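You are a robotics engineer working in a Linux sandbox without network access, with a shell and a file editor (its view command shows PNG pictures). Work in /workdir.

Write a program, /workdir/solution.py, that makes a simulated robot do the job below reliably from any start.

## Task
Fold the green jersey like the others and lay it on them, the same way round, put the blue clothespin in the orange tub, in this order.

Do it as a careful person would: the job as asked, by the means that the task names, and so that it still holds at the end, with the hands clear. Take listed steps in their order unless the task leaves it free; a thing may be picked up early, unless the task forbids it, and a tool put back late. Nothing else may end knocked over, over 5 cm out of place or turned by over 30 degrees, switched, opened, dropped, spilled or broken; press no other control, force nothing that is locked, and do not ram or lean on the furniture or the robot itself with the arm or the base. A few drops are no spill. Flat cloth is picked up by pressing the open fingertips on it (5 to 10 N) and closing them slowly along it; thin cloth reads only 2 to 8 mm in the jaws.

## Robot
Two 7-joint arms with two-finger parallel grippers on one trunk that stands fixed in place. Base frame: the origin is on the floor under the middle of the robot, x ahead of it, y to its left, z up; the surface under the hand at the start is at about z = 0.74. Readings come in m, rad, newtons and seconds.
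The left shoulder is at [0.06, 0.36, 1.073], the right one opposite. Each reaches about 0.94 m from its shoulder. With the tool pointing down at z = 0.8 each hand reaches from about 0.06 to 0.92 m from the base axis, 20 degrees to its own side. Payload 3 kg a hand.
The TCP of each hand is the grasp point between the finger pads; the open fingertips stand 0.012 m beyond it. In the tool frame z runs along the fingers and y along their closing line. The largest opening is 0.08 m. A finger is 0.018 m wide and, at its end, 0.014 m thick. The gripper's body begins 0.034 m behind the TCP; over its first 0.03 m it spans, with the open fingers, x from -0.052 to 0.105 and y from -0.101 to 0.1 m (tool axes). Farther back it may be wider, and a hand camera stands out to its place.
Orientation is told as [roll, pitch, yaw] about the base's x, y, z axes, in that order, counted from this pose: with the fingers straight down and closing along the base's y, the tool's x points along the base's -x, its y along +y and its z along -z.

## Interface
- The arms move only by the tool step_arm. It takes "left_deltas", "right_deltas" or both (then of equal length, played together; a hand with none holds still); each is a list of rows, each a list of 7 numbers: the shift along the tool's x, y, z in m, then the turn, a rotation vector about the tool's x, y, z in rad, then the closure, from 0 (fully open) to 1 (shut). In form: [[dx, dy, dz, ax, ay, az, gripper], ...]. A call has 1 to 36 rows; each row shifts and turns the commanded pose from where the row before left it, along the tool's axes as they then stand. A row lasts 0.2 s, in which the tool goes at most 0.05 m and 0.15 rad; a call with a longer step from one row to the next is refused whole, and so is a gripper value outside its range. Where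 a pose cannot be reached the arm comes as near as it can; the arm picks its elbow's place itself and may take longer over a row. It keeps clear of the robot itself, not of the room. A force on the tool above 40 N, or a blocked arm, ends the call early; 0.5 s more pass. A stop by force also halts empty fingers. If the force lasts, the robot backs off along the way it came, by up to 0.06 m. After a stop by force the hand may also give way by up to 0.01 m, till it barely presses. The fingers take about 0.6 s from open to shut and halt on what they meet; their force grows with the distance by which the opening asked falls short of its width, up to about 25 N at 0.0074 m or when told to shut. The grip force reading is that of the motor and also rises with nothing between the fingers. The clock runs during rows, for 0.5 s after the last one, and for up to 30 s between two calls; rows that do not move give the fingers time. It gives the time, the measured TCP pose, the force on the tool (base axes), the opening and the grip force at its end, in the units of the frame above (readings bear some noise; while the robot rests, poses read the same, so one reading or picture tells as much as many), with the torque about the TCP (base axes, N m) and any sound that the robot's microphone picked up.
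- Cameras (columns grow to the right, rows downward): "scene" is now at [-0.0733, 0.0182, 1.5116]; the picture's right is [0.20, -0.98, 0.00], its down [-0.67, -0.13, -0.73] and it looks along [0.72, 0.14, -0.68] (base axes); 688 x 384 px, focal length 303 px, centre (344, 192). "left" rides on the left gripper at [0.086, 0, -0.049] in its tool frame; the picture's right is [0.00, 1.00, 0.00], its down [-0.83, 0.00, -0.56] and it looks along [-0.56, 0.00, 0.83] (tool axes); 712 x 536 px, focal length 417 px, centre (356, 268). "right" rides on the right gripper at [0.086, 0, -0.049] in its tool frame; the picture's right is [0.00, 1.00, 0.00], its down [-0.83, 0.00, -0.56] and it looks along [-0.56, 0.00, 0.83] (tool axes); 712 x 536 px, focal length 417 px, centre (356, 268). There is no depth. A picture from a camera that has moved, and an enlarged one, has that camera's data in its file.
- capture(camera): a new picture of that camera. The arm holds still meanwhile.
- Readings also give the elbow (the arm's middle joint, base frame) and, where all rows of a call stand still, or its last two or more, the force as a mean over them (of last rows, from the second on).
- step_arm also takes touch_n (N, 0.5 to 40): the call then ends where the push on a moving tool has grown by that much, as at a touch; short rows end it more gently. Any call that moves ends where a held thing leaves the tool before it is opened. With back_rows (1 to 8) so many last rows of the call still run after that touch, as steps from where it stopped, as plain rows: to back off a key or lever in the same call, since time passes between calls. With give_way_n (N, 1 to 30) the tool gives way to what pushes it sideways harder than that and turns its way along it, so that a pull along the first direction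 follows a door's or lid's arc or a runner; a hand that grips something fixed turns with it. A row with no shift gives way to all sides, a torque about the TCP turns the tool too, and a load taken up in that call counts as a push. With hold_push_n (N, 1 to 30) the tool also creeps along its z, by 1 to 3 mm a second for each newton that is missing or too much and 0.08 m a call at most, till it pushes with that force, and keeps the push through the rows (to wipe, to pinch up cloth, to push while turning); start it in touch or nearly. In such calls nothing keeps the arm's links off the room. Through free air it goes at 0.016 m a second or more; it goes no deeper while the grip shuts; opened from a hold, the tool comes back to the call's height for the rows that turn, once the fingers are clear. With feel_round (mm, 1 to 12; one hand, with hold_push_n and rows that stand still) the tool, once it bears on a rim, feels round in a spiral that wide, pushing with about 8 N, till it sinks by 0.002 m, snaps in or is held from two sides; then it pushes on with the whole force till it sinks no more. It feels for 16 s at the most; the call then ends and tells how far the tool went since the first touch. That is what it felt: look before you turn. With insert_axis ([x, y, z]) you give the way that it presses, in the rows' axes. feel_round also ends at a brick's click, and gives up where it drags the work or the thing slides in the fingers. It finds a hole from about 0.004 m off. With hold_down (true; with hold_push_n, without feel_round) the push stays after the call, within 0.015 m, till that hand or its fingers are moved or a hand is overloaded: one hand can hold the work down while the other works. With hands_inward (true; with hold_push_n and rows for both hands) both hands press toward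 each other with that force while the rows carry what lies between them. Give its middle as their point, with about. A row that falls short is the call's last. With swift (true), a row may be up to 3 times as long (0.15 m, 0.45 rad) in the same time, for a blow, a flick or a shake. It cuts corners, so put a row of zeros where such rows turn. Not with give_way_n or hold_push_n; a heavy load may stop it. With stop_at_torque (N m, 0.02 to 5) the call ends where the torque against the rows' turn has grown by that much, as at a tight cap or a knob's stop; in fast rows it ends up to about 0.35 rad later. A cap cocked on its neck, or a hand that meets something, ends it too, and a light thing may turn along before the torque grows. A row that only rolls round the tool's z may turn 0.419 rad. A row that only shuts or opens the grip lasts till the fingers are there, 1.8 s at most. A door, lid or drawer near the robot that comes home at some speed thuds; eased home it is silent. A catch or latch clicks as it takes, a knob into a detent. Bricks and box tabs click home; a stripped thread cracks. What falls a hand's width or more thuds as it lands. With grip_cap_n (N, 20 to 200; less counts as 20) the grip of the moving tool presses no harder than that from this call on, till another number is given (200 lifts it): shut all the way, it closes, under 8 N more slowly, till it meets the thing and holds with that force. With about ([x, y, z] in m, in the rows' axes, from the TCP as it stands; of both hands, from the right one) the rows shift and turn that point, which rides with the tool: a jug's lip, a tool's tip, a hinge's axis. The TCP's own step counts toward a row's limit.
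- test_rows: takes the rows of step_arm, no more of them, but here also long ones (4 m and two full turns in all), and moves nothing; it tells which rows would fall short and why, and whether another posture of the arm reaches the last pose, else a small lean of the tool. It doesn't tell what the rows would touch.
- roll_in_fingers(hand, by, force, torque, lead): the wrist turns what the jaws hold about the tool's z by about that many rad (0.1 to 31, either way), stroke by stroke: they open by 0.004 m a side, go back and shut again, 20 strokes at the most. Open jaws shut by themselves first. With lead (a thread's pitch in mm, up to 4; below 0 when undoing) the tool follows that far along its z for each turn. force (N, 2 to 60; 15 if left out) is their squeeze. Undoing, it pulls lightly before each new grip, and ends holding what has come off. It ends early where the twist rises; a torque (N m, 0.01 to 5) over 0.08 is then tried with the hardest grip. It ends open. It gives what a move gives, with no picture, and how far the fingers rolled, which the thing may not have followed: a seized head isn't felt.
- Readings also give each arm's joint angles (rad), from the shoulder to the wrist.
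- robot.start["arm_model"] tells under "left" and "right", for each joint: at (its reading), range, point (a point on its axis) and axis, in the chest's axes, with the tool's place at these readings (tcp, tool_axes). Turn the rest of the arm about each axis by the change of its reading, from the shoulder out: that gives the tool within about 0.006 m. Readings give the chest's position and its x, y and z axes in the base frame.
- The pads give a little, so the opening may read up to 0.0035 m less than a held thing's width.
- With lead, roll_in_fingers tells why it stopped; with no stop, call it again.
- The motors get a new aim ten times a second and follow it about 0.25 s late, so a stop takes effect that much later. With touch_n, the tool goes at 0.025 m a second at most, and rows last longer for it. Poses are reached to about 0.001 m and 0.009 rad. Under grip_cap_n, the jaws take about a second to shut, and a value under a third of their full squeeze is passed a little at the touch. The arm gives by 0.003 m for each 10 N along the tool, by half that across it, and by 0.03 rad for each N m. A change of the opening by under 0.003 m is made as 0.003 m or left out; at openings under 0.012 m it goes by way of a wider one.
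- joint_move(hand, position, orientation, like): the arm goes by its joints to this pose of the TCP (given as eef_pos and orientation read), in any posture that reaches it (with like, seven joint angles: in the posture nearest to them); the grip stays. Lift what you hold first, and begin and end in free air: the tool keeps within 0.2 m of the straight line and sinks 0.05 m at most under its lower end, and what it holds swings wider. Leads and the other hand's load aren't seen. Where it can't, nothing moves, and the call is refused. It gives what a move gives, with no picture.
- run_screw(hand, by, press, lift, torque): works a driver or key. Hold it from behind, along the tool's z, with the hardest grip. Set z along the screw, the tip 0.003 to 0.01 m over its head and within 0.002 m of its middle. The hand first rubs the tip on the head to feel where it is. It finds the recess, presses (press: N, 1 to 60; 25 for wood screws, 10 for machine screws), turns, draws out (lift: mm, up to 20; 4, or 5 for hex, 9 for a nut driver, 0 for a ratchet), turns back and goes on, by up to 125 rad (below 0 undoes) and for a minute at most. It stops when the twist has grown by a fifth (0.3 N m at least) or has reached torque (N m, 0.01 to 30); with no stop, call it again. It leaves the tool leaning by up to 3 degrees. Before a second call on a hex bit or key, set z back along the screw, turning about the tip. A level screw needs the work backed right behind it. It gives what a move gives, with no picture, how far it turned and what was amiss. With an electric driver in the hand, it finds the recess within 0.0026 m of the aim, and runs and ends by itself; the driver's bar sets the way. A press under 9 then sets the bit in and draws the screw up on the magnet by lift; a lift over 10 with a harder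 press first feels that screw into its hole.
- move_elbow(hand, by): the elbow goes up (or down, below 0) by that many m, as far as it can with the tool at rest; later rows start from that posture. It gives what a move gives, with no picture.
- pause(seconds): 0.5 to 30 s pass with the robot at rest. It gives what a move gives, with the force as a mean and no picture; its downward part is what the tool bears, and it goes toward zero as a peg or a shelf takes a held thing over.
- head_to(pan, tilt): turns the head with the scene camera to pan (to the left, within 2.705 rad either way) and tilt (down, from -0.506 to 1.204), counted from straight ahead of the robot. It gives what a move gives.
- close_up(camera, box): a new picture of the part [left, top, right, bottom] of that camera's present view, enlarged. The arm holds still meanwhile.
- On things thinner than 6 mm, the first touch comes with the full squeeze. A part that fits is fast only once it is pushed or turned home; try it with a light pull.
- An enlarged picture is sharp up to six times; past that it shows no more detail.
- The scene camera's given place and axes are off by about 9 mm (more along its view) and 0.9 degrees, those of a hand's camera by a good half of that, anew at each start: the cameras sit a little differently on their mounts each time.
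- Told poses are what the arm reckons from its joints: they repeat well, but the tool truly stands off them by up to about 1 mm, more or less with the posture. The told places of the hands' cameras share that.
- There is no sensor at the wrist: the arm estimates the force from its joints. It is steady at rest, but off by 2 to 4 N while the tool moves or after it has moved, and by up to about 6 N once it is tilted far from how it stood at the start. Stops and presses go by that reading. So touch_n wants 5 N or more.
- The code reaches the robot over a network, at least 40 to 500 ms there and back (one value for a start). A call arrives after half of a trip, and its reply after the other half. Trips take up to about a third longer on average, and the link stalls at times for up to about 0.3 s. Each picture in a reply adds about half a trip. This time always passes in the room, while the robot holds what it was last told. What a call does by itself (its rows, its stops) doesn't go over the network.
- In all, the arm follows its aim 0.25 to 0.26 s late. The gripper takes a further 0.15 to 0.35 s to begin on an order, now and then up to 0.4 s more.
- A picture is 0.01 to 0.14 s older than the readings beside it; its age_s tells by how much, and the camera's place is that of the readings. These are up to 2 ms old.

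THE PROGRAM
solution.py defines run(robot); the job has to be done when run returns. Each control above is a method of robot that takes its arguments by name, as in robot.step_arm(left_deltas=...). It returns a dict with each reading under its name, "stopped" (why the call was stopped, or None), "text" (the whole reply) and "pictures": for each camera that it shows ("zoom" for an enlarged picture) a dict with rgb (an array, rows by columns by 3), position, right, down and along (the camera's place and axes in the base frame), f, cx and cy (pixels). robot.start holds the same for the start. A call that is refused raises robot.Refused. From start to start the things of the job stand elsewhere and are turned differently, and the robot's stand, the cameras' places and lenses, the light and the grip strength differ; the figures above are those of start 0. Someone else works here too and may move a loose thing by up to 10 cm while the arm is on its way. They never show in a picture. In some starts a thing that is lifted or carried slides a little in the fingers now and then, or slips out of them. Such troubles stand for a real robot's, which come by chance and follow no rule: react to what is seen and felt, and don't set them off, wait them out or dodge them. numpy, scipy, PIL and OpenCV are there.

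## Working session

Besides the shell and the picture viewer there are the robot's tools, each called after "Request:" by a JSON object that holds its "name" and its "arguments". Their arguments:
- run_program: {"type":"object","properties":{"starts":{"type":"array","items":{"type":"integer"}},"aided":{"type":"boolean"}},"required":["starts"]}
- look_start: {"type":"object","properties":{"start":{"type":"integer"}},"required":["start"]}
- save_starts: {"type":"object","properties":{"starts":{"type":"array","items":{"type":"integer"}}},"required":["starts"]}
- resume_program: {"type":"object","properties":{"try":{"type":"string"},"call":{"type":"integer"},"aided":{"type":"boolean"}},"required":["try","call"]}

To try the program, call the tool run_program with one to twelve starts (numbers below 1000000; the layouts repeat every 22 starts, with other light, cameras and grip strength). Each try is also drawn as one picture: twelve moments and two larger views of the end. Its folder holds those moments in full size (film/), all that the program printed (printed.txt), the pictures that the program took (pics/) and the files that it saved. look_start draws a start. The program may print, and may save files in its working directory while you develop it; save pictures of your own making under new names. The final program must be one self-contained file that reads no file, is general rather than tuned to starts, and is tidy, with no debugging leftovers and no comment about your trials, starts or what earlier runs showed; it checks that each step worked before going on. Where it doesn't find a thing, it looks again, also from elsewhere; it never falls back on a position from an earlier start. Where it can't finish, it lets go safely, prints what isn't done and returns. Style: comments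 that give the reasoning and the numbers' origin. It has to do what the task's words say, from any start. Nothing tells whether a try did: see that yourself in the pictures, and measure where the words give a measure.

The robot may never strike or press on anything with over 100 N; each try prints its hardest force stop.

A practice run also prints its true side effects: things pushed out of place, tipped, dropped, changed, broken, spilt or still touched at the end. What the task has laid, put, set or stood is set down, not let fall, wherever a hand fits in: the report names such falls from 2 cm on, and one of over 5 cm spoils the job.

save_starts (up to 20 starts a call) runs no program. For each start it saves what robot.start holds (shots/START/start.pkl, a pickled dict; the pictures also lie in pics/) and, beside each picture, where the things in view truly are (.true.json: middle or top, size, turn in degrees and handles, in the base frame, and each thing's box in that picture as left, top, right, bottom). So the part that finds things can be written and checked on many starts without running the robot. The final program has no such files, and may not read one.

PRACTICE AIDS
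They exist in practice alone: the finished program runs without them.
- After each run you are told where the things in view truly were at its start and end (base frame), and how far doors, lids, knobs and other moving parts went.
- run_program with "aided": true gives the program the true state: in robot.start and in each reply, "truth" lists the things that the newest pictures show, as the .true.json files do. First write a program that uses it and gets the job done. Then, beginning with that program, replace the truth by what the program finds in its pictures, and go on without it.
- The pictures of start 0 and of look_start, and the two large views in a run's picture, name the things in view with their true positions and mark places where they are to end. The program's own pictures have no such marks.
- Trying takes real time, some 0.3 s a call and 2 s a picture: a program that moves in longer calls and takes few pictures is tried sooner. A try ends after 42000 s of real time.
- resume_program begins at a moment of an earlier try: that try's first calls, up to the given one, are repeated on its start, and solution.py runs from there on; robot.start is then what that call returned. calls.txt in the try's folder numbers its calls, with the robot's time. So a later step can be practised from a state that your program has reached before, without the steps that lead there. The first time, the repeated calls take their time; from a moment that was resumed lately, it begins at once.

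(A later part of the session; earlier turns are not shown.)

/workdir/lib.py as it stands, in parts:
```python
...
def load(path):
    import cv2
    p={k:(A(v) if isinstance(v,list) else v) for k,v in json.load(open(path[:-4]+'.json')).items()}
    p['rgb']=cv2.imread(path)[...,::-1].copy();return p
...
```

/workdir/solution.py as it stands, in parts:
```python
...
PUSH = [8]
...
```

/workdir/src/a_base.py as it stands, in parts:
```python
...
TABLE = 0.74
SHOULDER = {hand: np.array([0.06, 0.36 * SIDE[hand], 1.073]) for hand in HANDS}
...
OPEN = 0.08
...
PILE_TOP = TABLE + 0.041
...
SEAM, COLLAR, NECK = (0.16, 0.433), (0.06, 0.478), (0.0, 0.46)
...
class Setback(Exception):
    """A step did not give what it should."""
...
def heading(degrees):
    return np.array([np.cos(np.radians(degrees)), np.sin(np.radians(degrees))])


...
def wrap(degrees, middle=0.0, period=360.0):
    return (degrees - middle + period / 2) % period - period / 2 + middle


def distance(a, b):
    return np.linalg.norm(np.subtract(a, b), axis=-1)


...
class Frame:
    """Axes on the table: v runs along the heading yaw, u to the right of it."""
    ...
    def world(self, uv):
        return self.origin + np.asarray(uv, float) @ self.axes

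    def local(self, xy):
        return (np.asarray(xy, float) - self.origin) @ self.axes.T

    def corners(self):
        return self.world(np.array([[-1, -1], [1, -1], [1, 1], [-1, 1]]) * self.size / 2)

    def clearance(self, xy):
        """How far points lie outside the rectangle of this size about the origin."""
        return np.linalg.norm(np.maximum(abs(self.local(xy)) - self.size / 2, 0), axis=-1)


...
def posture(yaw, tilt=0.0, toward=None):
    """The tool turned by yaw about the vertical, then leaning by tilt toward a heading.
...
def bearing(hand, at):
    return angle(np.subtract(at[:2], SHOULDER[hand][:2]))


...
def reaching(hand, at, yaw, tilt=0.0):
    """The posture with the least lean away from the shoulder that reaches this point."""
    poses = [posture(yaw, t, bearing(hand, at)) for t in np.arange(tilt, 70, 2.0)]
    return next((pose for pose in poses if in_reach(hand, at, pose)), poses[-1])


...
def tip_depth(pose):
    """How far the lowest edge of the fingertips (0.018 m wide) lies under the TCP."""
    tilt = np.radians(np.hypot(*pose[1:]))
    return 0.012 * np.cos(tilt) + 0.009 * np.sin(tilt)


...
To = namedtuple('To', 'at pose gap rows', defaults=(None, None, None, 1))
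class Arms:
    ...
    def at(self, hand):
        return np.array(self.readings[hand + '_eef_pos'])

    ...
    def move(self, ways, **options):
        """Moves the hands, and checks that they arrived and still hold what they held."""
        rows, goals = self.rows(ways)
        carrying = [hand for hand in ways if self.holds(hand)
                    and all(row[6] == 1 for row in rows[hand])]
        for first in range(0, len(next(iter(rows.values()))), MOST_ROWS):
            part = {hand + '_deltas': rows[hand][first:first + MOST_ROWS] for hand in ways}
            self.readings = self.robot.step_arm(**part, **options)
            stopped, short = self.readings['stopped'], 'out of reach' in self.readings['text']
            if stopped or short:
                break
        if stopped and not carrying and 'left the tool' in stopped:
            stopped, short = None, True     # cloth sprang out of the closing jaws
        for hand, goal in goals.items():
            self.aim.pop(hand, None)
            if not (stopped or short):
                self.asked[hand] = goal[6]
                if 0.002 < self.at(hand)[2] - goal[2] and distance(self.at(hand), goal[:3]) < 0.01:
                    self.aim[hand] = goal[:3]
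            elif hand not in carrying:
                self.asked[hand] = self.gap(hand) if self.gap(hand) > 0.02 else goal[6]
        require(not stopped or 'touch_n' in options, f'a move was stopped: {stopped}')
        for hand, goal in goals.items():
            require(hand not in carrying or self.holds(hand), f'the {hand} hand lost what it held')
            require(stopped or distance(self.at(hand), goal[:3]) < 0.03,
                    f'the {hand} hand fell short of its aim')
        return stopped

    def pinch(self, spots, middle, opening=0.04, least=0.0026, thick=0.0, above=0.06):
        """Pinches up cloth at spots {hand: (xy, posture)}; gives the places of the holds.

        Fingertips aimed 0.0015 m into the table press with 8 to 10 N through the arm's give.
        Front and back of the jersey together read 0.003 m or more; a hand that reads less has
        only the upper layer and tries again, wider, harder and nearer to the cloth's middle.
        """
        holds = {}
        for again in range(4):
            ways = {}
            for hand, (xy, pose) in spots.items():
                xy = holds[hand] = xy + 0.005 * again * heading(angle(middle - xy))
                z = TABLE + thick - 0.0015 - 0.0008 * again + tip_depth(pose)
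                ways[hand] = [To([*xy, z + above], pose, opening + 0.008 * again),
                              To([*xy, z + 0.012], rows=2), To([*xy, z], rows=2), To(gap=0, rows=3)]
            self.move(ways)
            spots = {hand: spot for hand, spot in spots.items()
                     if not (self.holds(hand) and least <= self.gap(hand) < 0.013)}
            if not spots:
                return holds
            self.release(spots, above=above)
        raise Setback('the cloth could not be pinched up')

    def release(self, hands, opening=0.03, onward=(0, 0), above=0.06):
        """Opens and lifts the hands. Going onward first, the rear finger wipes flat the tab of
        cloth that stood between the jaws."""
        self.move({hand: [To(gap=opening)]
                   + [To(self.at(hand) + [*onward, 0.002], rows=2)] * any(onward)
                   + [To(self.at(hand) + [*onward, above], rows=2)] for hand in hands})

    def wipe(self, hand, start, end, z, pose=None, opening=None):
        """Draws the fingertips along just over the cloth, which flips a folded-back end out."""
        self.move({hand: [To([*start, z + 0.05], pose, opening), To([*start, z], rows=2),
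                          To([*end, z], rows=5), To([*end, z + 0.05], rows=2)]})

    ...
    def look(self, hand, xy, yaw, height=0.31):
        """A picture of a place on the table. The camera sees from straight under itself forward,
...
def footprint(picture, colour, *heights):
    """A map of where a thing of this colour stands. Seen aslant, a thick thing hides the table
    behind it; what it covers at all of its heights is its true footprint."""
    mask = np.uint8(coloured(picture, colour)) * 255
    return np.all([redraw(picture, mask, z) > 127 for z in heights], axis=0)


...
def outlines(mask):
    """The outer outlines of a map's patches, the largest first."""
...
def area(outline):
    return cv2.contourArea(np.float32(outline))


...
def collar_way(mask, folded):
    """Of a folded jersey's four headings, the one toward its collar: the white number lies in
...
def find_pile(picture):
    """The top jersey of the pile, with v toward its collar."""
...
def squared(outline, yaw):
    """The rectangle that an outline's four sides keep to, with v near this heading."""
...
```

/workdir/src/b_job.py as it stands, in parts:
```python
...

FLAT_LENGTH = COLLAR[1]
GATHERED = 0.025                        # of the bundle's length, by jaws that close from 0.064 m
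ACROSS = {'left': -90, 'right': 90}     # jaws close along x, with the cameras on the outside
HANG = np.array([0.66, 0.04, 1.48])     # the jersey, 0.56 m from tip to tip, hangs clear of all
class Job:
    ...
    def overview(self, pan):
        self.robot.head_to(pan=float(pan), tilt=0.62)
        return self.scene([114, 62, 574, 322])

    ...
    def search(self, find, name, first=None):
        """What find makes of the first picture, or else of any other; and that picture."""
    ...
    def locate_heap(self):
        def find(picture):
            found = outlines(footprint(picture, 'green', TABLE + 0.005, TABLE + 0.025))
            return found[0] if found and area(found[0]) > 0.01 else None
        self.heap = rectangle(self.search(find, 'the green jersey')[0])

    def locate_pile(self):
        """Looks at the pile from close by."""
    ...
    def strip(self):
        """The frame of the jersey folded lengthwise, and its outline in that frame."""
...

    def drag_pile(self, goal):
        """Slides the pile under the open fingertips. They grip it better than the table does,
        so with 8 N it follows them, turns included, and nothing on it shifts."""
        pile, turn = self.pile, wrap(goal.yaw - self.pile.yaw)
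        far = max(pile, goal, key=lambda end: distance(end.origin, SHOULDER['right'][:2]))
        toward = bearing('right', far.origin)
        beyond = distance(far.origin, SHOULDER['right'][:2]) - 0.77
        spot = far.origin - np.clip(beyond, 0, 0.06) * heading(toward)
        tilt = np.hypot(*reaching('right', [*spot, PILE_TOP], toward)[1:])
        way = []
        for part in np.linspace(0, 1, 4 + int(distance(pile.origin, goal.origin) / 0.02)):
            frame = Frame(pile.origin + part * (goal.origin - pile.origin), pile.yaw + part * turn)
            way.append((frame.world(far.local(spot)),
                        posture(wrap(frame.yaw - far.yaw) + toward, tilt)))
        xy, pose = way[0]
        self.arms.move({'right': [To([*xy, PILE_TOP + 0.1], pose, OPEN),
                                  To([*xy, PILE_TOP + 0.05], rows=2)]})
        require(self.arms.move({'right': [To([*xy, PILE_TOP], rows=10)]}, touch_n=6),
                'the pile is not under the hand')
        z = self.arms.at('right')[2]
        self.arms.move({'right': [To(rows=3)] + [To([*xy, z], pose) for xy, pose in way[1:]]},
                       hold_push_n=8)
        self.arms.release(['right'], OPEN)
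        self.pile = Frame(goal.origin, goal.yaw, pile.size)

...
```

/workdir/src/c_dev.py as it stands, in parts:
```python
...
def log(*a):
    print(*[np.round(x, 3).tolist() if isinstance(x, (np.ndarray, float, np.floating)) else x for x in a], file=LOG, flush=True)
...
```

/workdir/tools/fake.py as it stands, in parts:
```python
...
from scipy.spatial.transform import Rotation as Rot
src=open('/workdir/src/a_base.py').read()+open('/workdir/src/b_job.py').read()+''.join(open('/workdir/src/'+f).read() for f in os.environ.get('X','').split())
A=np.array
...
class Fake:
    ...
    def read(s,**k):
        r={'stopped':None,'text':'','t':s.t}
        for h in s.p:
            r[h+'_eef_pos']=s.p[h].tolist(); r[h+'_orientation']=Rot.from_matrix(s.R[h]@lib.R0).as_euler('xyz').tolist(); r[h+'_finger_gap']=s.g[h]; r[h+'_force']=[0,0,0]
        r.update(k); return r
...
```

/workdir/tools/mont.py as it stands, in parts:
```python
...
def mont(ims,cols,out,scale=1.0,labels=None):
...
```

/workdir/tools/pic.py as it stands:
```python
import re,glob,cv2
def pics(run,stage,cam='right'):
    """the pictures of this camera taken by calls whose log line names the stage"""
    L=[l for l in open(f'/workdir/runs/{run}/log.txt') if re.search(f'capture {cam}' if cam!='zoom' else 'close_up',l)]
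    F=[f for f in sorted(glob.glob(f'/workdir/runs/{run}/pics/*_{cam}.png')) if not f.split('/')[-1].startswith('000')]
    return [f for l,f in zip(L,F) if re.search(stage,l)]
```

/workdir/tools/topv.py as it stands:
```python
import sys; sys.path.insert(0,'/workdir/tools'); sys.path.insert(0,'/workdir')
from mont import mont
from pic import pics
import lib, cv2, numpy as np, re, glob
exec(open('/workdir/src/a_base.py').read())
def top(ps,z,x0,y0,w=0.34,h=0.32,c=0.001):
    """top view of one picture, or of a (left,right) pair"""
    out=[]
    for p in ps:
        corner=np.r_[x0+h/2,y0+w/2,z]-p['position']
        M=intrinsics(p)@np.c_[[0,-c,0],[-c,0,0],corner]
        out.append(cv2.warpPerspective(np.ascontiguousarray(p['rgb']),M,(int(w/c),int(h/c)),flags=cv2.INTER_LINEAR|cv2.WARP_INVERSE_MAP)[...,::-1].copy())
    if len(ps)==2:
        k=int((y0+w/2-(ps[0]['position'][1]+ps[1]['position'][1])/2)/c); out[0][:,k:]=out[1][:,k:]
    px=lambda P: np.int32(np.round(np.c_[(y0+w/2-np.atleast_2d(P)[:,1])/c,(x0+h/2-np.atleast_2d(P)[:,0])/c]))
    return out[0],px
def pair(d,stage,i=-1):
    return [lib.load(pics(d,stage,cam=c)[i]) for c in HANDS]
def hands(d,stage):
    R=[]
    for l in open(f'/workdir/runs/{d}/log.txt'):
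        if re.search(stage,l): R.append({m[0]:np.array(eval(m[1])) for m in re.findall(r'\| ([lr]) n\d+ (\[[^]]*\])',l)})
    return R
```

```bash
cd /workdir; for d in runs/020_*; do echo "$d: $(grep -h '^PILE' $d/log.txt | sed 's/.*blue//' | tr '\n' ' ' | cut -c1-260)"; done; for s in 310 314 315 319 321; do echo == $s; grep -h "lay_on_pile\|take_bundle/pinch\|through" runs/019_start$s/log.txt | grep -v fold_in_half | sed 's/q\[[^]]*\]//g' | cut -c1-200; done
```

```text
runs/020_start288:  [0.005, 0.009] -3.0  [0.0, 0.015] -2.0  [0.008, 0.011] -3.0  [0.001, 0.014] -3.0 
runs/020_start299:  [0.004, 0.008] -3.0  [0.0, 0.014] -2.0  [0.002, 0.008] -3.0  [0.001, 0.013] -3.0  [0.003, 0.007] -2.0  [0.0, 0.013] -3.0  [0.003, 0.005] -3.0  [-0.005, 0.016] -5.0  [0.005, 0.008] -5.0 
runs/020_start310:  [0.005, 0.009] -3.0  [0.001, 0.014] -2.0  [0.008, 0.01] -3.0  [0.001, 0.013] -3.0  [0.005, 0.008] -2.0  [0.001, 0.013] -3.0  [0.004, 0.008] -2.0  [0.0, 0.014] -3.0  [0.01, 0.008] -2.0 
runs/020_start312:  [0.004, 0.014] -3.0  [0.005, 0.011] -3.0  [0.001, 0.014] -3.0  [0.006, 0.01] -3.0  [0.003, 0.015] -3.0  [0.005, 0.009] -3.0  [0.004, 0.015] -3.0  [0.005, 0.011] -3.0  [0.006, 0.012] -3.0 
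runs/020_start314:  [0.014, 0.011] -3.0  [-0.018, 0.046] -15.0  [-0.013, 0.04] -14.0  [-0.019, 0.045] -14.0  [-0.016, 0.039] -14.0  [-0.019, 0.044] -13.0 
runs/020_start315:  [0.002, 0.013] -3.0  [0.005, 0.01] -2.0  [0.002, 0.014] -3.0  [0.0, 0.048] -13.0  [-0.001, 0.052] -12.0  [0.0, 0.048] -12.0 
runs/020_start316:  [0.003, 0.014] -3.0  [0.004, 0.009] -3.0  [0.006, 0.011] -2.0  [0.003, 0.008] -3.0  [0.003, 0.003] -1.0  [0.002, -0.001] -1.0  [0.002, 0.003] 0.0  [0.002, 0.0] -1.0  [0.004, 0.001] -1.0 
runs/020_start317:  [0.002, 0.014] -2.0  [0.007, 0.014] -5.0  [0.009, 0.014] -4.0  [0.006, 0.011] -4.0  [0.003, 0.016] -4.0  [0.006, 0.01] -3.0 
runs/020_start318:  [0.008, 0.011] -3.0  [0.003, 0.009] -3.0  [0.006, 0.01] -3.0  [0.004, 0.009] -3.0  [0.007, 0.011] -3.0  [0.003, 0.01] -3.0  [0.007, 0.011] -3.0  [0.003, 0.009] -3.0  [0.007, 0.011] -3.0 
runs/020_start319:  [0.01, 0.01] -3.0  [0.002, 0.014] -3.0  [0.013, 0.01] -3.0  [0.005, 0.012] -3.0  [0.014, 0.005] -2.0  [0.009, 0.006] -1.0 
runs/020_start321:  [0.004, 0.008] -3.0  [0.0, 0.014] -3.0  [0.003, 0.007] -2.0  [0.0, 0.014] -2.0  [0.003, 0.007] -2.0  [0.001, 0.013] -2.0  [0.003, 0.007] -3.0  [-0.003, 0.017] -5.0  [0.022, -0.005] 2.0 
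runs/020_start323:  [0.006, 0.012] -3.0  [0.004, 0.008] -3.0  [0.007, 0.011] -3.0  [0.002, 0.008] -3.0 
== 310
#97 lay_on_pile/take_bundle   real 9 t 250.0 | l n22 [0.6994, -0.0672, 0.9808] F[-1.3, 0.0, 0.7] gap 0.0651  | r n22 [0.5334, -0.324, 0.9294] F[-0.6, 1.2, 0.6] gap 0.0631 
#98 lay_on_pile/take_bundle   real 3 t 252.3 | r n7 [0.5331, -0.0755, 0.8204] F[-0.3, 0.9, -3.2] gap 0.0631 
#99 take_bundle/pinch   real 196 t 261.3 | l n11 [0.702, -0.0673, 0.7603] F[-0.8, 0.6, 12.4] gap 0.0088  | r n11 [0.5342, -0.0728, 0.7619] F[3.4, 2.3, 9.9] gap 0.0094 
#100 lay_on_pile/through   real 153 t 267.7 | l n27 [0.4755, -0.2603, 1.0055] F[-1.1, -1.4, 0.8] gap 0.0081  | r n27 [0.539, -0.413, 1.009] F[0.4, 1.5, -1.3] gap 0.0082 
#103 lay_on_pile/through   real 110 t 274.4 | l n18 [0.6518, -0.1872, 0.8122] F[-1.9, -0.6, 0.5] gap 0.0081  | r n18 [0.7141, -0.3419, 0.8145] F[-1.4, -0.6, 0.7] gap 0.0082 
#104 lay_on_pile/release   real 147 t 281.2 | l n5 [0.698, -0.1683, 0.872] F[-1.5, 0.2, 0.8] gap 0.04  | r n5 [0.7626, -0.3198, 0.8781] F[-1.9, 1.0, -0.4] gap 0.0402 
#105 lay_on_pile/rest   real 8 t 285.3 | l n16 [0.5517, 0.4013, 1.1686] F[-0.6, -1.5, -0.2] gap 0.0797 
#108 lay_on_pile/wipe   real 29 t 292.2 | r n20 [0.738, -0.2425, 0.8731] F[-0.7, 1.0, -1.5] gap 0.08 
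== 314
#97 lay_on_pile/take_bundle   real 9 t 280.5 | l n22 [0.7245, -0.0429, 0.9793] F[-0.2, 0.5, 1.4] gap 0.0639  | r n22 [0.5626, -0.3032, 0.9292] F[1.9, -0.4, -0.1] gap 0.0636 
#98 lay_on_pile/take_bundle   real 4 t 282.9 | r n7 [0.5613, -0.0526, 0.82] F[0.3, -0.6, -1.1] gap 0.0636 
#99 take_bundle/pinch   real 242 t 292.9 | l n11 [0.7272, -0.0441, 0.7598] F[0.0, 0.4, 9.5] gap 0.0088  | r n11 [0.564, -0.051, 0.7616] F[1.3, 0.5, 12.7] gap 0.0071 
#100 lay_on_pile/through   real 161 t 300.0 | l n27 [0.488, -0.2599, 0.9894] F[1.1, -1.5, -1.4] gap 0.0083  | r n27 [0.5488, -0.4087, 0.9912] F[1.0, -0.2, -2.7] gap 0.0065 
#103 lay_on_pile/through   real 120 t 307.8 | l n18 [0.6466, -0.2003, 0.8147] F[1.4, -1.4, 2.2] gap 0.0082  | r n18 [0.7067, -0.3493, 0.8159] F[0.0, -1.1, -0.7] gap 0.0065 
#104 lay_on_pile/release   real 102 t 314.8 | l n5 [0.6945, -0.1807, 0.8779] F[0.0, -1.2, 0.3] gap 0.0401  | r n5 [0.7543, -0.3291, 0.8804] F[0.8, -1.7, -1.2] gap 0.0405 
#105 lay_on_pile/rest   real 8 t 319.0 | l n15 [0.5514, 0.4029, 1.1729] F[1.5, -1.2, -0.6] gap 0.0801 
#108 lay_on_pile/wipe   real 20 t 326.1 | r n20 [0.7384, -0.252, 0.875] F[1.1, -0.1, -0.6] gap 0.0801 
== 315
#112 lay_on_pile/take_bundle   real 9 t 252.5 | l n22 [0.7287, -0.0614, 0.9841] F[0.8, -0.1, 1.1] gap 0.0645  | r n22 [0.5715, -0.3068, 0.9306] F[0.3, 2.0, 0.9] gap 0.0637 
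#113 lay_on_pile/take_bundle   real 4 t 255.3 | r n7 [0.5709, -0.058, 0.8215] F[1.7, 0.6, -0.5] gap 0.0637 
#114 take_bundle/pinch   real 131 t 260.6 | l n11 [0.7301, -0.0617, 0.7612] F[-0.7, 1.8, 6.5] gap 0.0073  | r n11 [0.5727, -0.0543, 0.7617] F[1.1, 4.1, 14.7] gap 0.0092 
#115 lay_on_pile/through   real 184 t 266.7 | l n27 [0.4827, -0.2786, 0.996] F[0.2, 0.6, 1.6] gap 0.0065  | r n27 [0.5418, -0.4116, 0.9948] F[-0.9, 2.7, 0.7] gap 0.0078 
#118 lay_on_pile/through   real 121 t 272.9 | l n18 [0.639, -0.2057, 0.8172] F[-0.1, 0.9, 0.4] gap 0.0065  | r n18 [0.6992, -0.339, 0.8157] F[-1.8, 0.6, 3.1] gap 0.0078 
#119 lay_on_pile/release   real 44 t 275.1 | l n5 [0.6888, -0.1875, 0.8831] F[0.0, 0.0, 1.3] gap 0.0394  | r n5 [0.7444, -0.3141, 0.8806] F[2.2, 1.8, 2.0] gap 0.04 
#120 lay_on_pile/rest   real 10 t 279.6 | l n15 [0.5527, 0.3968, 1.1747] F[-0.9, -0.8, 1.9] gap 0.0794 
#123 lay_on_pile/wipe   real 30 t 286.5 | r n20 [0.727, -0.2402, 0.874] F[-0.8, -1.8, 0.1] gap 0.0799 
== 319
#95 lay_on_pile/take_bundle   real 8 t 213.8 | l n22 [0.7036, -0.0593, 0.9789] F[0.8, -0.7, 0.3] gap 0.0646  | r n22 [0.5387, -0.3155, 0.9294] F[-0.5, -0.6, 0.7] gap 0.065 
#96 lay_on_pile/take_bundle   real 6 t 216.8 | r n7 [0.5397, -0.0651, 0.8199] F[-1.3, -1.2, 1.0] gap 0.065 
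#97 take_bundle/pinch   real 214 t 225.8 | l n11 [0.7065, -0.0611, 0.7599] F[0.4, 0.5, 10.8] gap 0.0083  | r n11 [0.5387, -0.0629, 0.762] F[-1.7, 0.7, 15.8] gap 0.0088 
#98 lay_on_pile/through   real 188 t 232.8 | l n27 [0.4753, -0.2494, 1.0077] F[0.9, -1.0, 0.0] gap 0.0075  | r n27 [0.5338, -0.4014, 1.0107] F[-0.8, 0.7, 0.1] gap 0.0077 
#101 lay_on_pile/through   real 120 t 238.8 | l n18 [0.6505, -0.1814, 0.8121] F[1.0, -1.4, 1.3] gap 0.0074  | r n18 [0.7098, -0.3315, 0.8144] F[-2.8, -0.9, 3.0] gap 0.0078 
#102 lay_on_pile/release   real 61 t 241.7 | l n5 [0.6969, -0.1619, 0.8709] F[2.0, -0.7, -0.4] gap 0.0404  | r n5 [0.7563, -0.3104, 0.8769] F[0.3, 0.5, -0.3] gap 0.0398 
#103 lay_on_pile/rest   real 6 t 245.6 | l n16 [0.5481, 0.3999, 1.1675] F[0.7, -1.7, -0.9] gap 0.0798 
#106 lay_on_pile/wipe   real 34 t 251.8 | r n20 [0.734, -0.2347, 0.8719] F[-0.5, -1.1, 0.3] gap 0.0798 
== 321
#141 lay_on_pile/take_bundle   real 10 t 331.2 | l n22 [0.6912, -0.0394, 0.9819] F[-2.0, -1.6, 2.3] gap 0.0638  | r n22 [0.5312, -0.301, 0.9296] F[0.3, -1.3, 0.0] gap 0.0629 
#142 lay_on_pile/take_bundle   real 5 t 333.6 | r n7 [0.5306, -0.051, 0.8202] F[-0.9, -1.2, 1.3] gap 0.0629 
#143 take_bundle/pinch   real 219 t 342.3 | l n11 [0.6924, -0.0404, 0.7594] F[-2.4, -1.5, 13.6] gap 0.0088  | r n11 [0.5323, -0.0487, 0.762] F[1.7, 1.3, 17.4] gap 0.0084 
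#144 lay_on_pile/through   real 162 t 348.4 | l n27 [0.4896, -0.2468, 0.9903] F[1.7, -1.6, 2.7] gap 0.0075  | r n27 [0.5512, -0.4048, 0.9946] F[1.1, 1.4, -0.6] gap 0.0077  !! None ['left hand out of r
#147 lay_on_pile/through   real 119 t 355.9 | l n18 [0.6382, -0.192, 0.8123] F[0.5, 0.0, 1.1] gap 0.0073  | r n18 [0.7073, -0.3375, 0.8115] F[-1.5, -1.2, 2.3] gap 0.0077 
#148 lay_on_pile/release   real 105 t 362.5 | l n5 [0.684, -0.1722, 0.8715] F[-1.8, -0.3, 0.9] gap 0.0403  | r n5 [0.7535, -0.3171, 0.8699] F[-0.4, -0.1, -2.2] gap 0.0396 
#149 lay_on_pile/rest   real 9 t 366.6 | l n16 [0.5493, 0.4002, 1.1707] F[0.1, 1.1, 1.7] gap 0.0801 
#152 lay_on_pile/wipe   real 19 t 373.1 | r n20 [0.7307, -0.2399, 0.8704] F[1.2, -0.6, 0.3] gap 0.0796 
```

```bash
cd /workdir; cat > /tmp/m.py <<'EOF'
exec(open('/workdir/tools/topv.py').read())
ims=[];labs=[]
for d in sorted(glob.glob('runs/019_*')):
    r=d[5:]
    P=pics(r,'folded/look|_fold/look|folded')
    L=[l for l in open(d+'/log.txt') if l.startswith(('BUNDLE','LAID'))]
    for i,f in enumerate(P[:2]):
        p=lib.load(f); z=[TABLE+0.010,PILE_TOP+0.012][i]
        m=footprint(p,'green',z); o=outlines(m)[0]; b=squared(o,[-90,25][i])
        out=b.clearance(o).max(); uv=b.local(o)
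        cor=[distance(o,c).min() for c in b.corners()]
        print(r,i,np.round(b.size,3),'out %.3f'%out,'fill %.2f'%(area(o)/b.size.prod()),'corners',np.round(cor,3),'collar',collar_way(m,b), round(b.yaw))
        im,px=top([p],z,*b.origin,0.34,0.34); cv2.polylines(im,[px(b.corners())],True,(0,255,255),1); ims.append(im); labs.append(f'{r[-3:]} {i}')
mont(ims,5,'view/a.png',0.9,labs)
EOF
python3 /tmp/m.py
```

```text
019_start308 0 [0.213 0.243] out 0.010 fill 0.91 corners [0.003 0.002 0.006 0.016] collar -97.46197599108883 -97
019_start309 0 [0.221 0.243] out 0.006 fill 0.88 corners [0.004 0.004 0.005 0.006] collar -93.9436549004389 -94
019_start310 0 [0.215 0.242] out 0.005 fill 0.87 corners [0.006 0.005 0.004 0.005] collar -86.58947018815697 -87
019_start310 1 [0.219 0.234] out 0.004 fill 0.88 corners [0.008 0.005 0.012 0.013] collar 19.92489568855453 20
019_start312 0 [0.204 0.234] out 0.004 fill 0.91 corners [0.012 0.006 0.009 0.004] collar -90.00823702236761 -90
019_start314 0 [0.21  0.225] out 0.026 fill 0.92 corners [0.012 0.001 0.002 0.006] collar -87.95042339806277 -88
019_start314 1 [0.211 0.229] out 0.017 fill 0.86 corners [0.023 0.014 0.025 0.005] collar 19.27864885294946 19
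019_start315 0 [0.202 0.233] out 0.009 fill 0.85 corners [0.009 0.    0.009 0.011] collar -90.67400591039721 -91
019_start315 1 [0.203 0.238] out 0.006 fill 0.80 corners [0.002 0.011 0.029 0.011] collar 25.328974966650975 25
019_start318 0 [0.197 0.242] out 0.008 fill 0.93 corners [0.001 0.006 0.005 0.007] collar -90.67401041223114 -91
019_start319 0 [0.213 0.245] out 0.004 fill 0.93 corners [0.005 0.003 0.006 0.005] collar -88.05646721967544 -88
019_start319 1 [0.224 0.236] out 0.008 fill 0.88 corners [0.005 0.01  0.022 0.009] collar 24.756336959805566 25
019_start321 0 [0.208 0.23 ] out 0.009 fill 0.91 corners [0.002 0.009 0.003 0.008] collar -87.97779601718533 -88
019_start321 1 [0.216 0.235] out 0.012 fill 0.94 corners [0.001 0.01  0.018 0.022] collar 23.550527463417666 24
019_start324 0 [0.204 0.235] out 0.010 fill 0.93 corners [0.001 0.008 0.01  0.004] collar -88.66026996560598 -89
```

View /workdir/view/a.png

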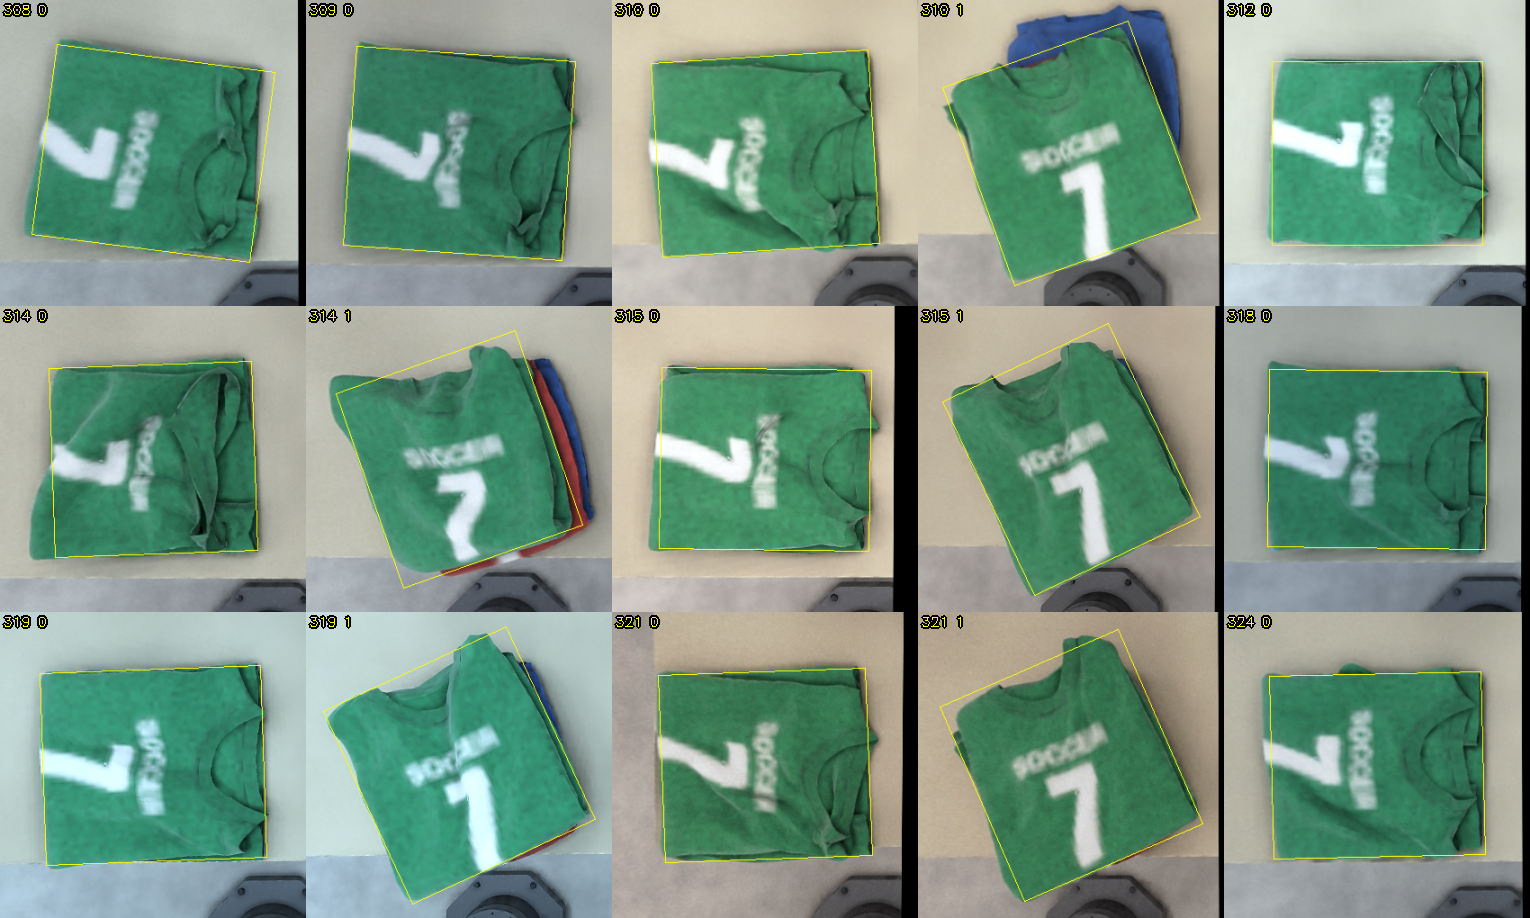

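```bash
cd /workdir; cp -r src src_019; cat > /tmp/ed.py <<'EOF'
import re
def sub(path, old, new):
    s = open(path).read(); assert s.count(old) == 1, (s.count(old), old); open(path, 'w').write(s.replace(old, new))
def method(path, name, new):
    s = open(path).read()
    m = re.search(r'^    def %s\(.*?(?=^    def |^    @|^    # -----|^\S)' % name, s, re.S | re.M); assert m, name
    tail = '\n\n' if s[m.end()] != ' ' else '\n'
    open(path, 'w').write(s[:m.start()] + (new.strip('\n') + '\n' + tail if new else '') + s[m.end():])
A, B = '/workdir/src/a_base.py', '/workdir/src/b_job.py'
EOF
cp /tmp/ed.py tools/ed.py; cat > /tmp/e1.py <<'EOF'
exec(open('/workdir/tools/ed.py').read())
# ---- pinch closes in a call of its own
sub(A, """                              To([*xy, z + 0.012], rows=2), To([*xy, z], rows=2), To(gap=0, rows=3)]
            self.move(ways)
""", """                              To([*xy, z + 0.012], rows=2), To([*xy, z], rows=2)]
            self.move(ways)
            # In a call that also moves, the first slip of cloth would halt the closing.
            self.move({hand: [To(gap=0, rows=3)] for hand in spots})
""")
sub(A, """        if stopped and not carrying and 'left the tool' in stopped:
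            stopped, short = None, True     # cloth sprang out of the closing jaws
""", """        if stopped and not carrying and 'left the tool' in stopped:
            stopped, short = None, True     # cloth sprang out of the closing jaws
""")
sub(A, """    def wipe(self""", """    def press(self, hand, force):
        \"\"\"Lowers the hand in steps till it bears on something with this force; gives the height
        at which it is then aimed. Arm and fingertips give 0.001 m for about 2.3 N.\"\"\"
        free, aim = self.readings[hand + '_force'][2], self.at(hand)
        for _ in range(16):
            missing = force - (self.readings[hand + '_force'][2] - free)
            if missing < 2:
                return aim[2]
            self.aim[hand], aim = aim, aim - [0, 0, min(0.004, missing / 2300)]
            self.move({hand: [To(aim, rows=2)]})
            self.aim[hand] = aim
        raise Setback('there is nothing under the hand')

    def wipe(self""")
method(B, 'drag_pile', '''
    def drag_pile(self, goal, top):
        """Slides the pile under the open fingertips. They grip it better than the table does,
        so with 15 N it follows them, turns included."""
        pile, turn = self.pile, wrap(goal.yaw - self.pile.yaw)
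        far = max(pile, goal, key=lambda end: distance(end.origin, SHOULDER['right'][:2]))
        toward = bearing('right', far.origin)
        beyond = distance(far.origin, SHOULDER['right'][:2]) - 0.77
        spot = far.origin - np.clip(beyond, 0, 0.06) * heading(toward)
        tilt = np.hypot(*reaching('right', [*spot, PILE_TOP], toward)[1:])
        way = []
        rows = 4 + int((distance(pile.origin, goal.origin) + 0.002 * abs(turn)) / STEP[0])
        for part in (1 - np.cos(np.linspace(0, np.pi, rows))) / 2:      # no jerk at either end
            frame = Frame(pile.origin + part * (goal.origin - pile.origin), pile.yaw + part * turn)
            way.append((frame.world(far.local(spot)),
                        posture(wrap(frame.yaw - far.yaw) + toward, tilt)))
        xy, pose = way[0]
        self.arms.move({'right': [To([*xy, top + 0.1], pose, OPEN),
                                  To([*xy, top + tip_depth(pose) + 0.015], rows=3),
                                  To([*xy, top + tip_depth(pose) + 0.006], rows=3)]})
        z = self.arms.press('right', PUSH[0])
        self.arms.move({'right': [To([*xy, z], pose) for xy, pose in way[1:]]})
        self.pile = Frame(goal.origin, goal.yaw, pile.size)
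        self.arms.release(['right'], OPEN)
''')
sub(B, "FLAT_LENGTH = COLLAR[1]\n", "FLAT_LENGTH = COLLAR[1]\nPUSH, STEP = [15], [0.016]\n")
EOF
python3 /tmp/e1.py; cat > src/h_probe.py <<'EOF'

def truth(self, tag):
    T = self.robot.truth
    red, blue = [Frame(T[f'folded {c} soccer jersey']['centre'][:2], T[f'folded {c} soccer jersey']['yaw'] + 90) for c in ('red', 'blue')]
    log('PILE', tag, 'red', red, 'rel', self.pile.local(red.origin), round(wrap(red.yaw - self.pile.yaw)), 'blue', red.local(blue.origin), wrap(blue.yaw - red.yaw))
def probe(robot):
    job = Job(robot); job.locate_heap()
    job.pan = np.arctan2(job.heap.origin[1], job.heap.origin[0] + 0.07)
    job.pile = job.search(find_pile, 'the pile', job.overview(job.pan))[0]; job.locate_pile(); truth(job, 'start')
    home = job.pile; away = Frame((home.origin[0] - 0.12, home.origin[1] - 0.09), home.yaw + 40)
    for push, step in ((15, 0.016), (15, 0.008), (15, 0.016), (12, 0.016), (18, 0.016), (15, 0.008), (15, 0.025)):
        for goal in (away, home):
            PUSH[0], STEP[0] = push, step; job.drag_pile(goal, PILE_TOP); want = job.pile
            pic = job.arms.look('right', job.pile.origin, 90); truth(job, f'N{push}/{step}'); job.pile = find_pile(pic) or want
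_run = probe
EOF
./make.sh c_dev.py h_probe.py
```

```text
1387 /workdir/solution.py
```

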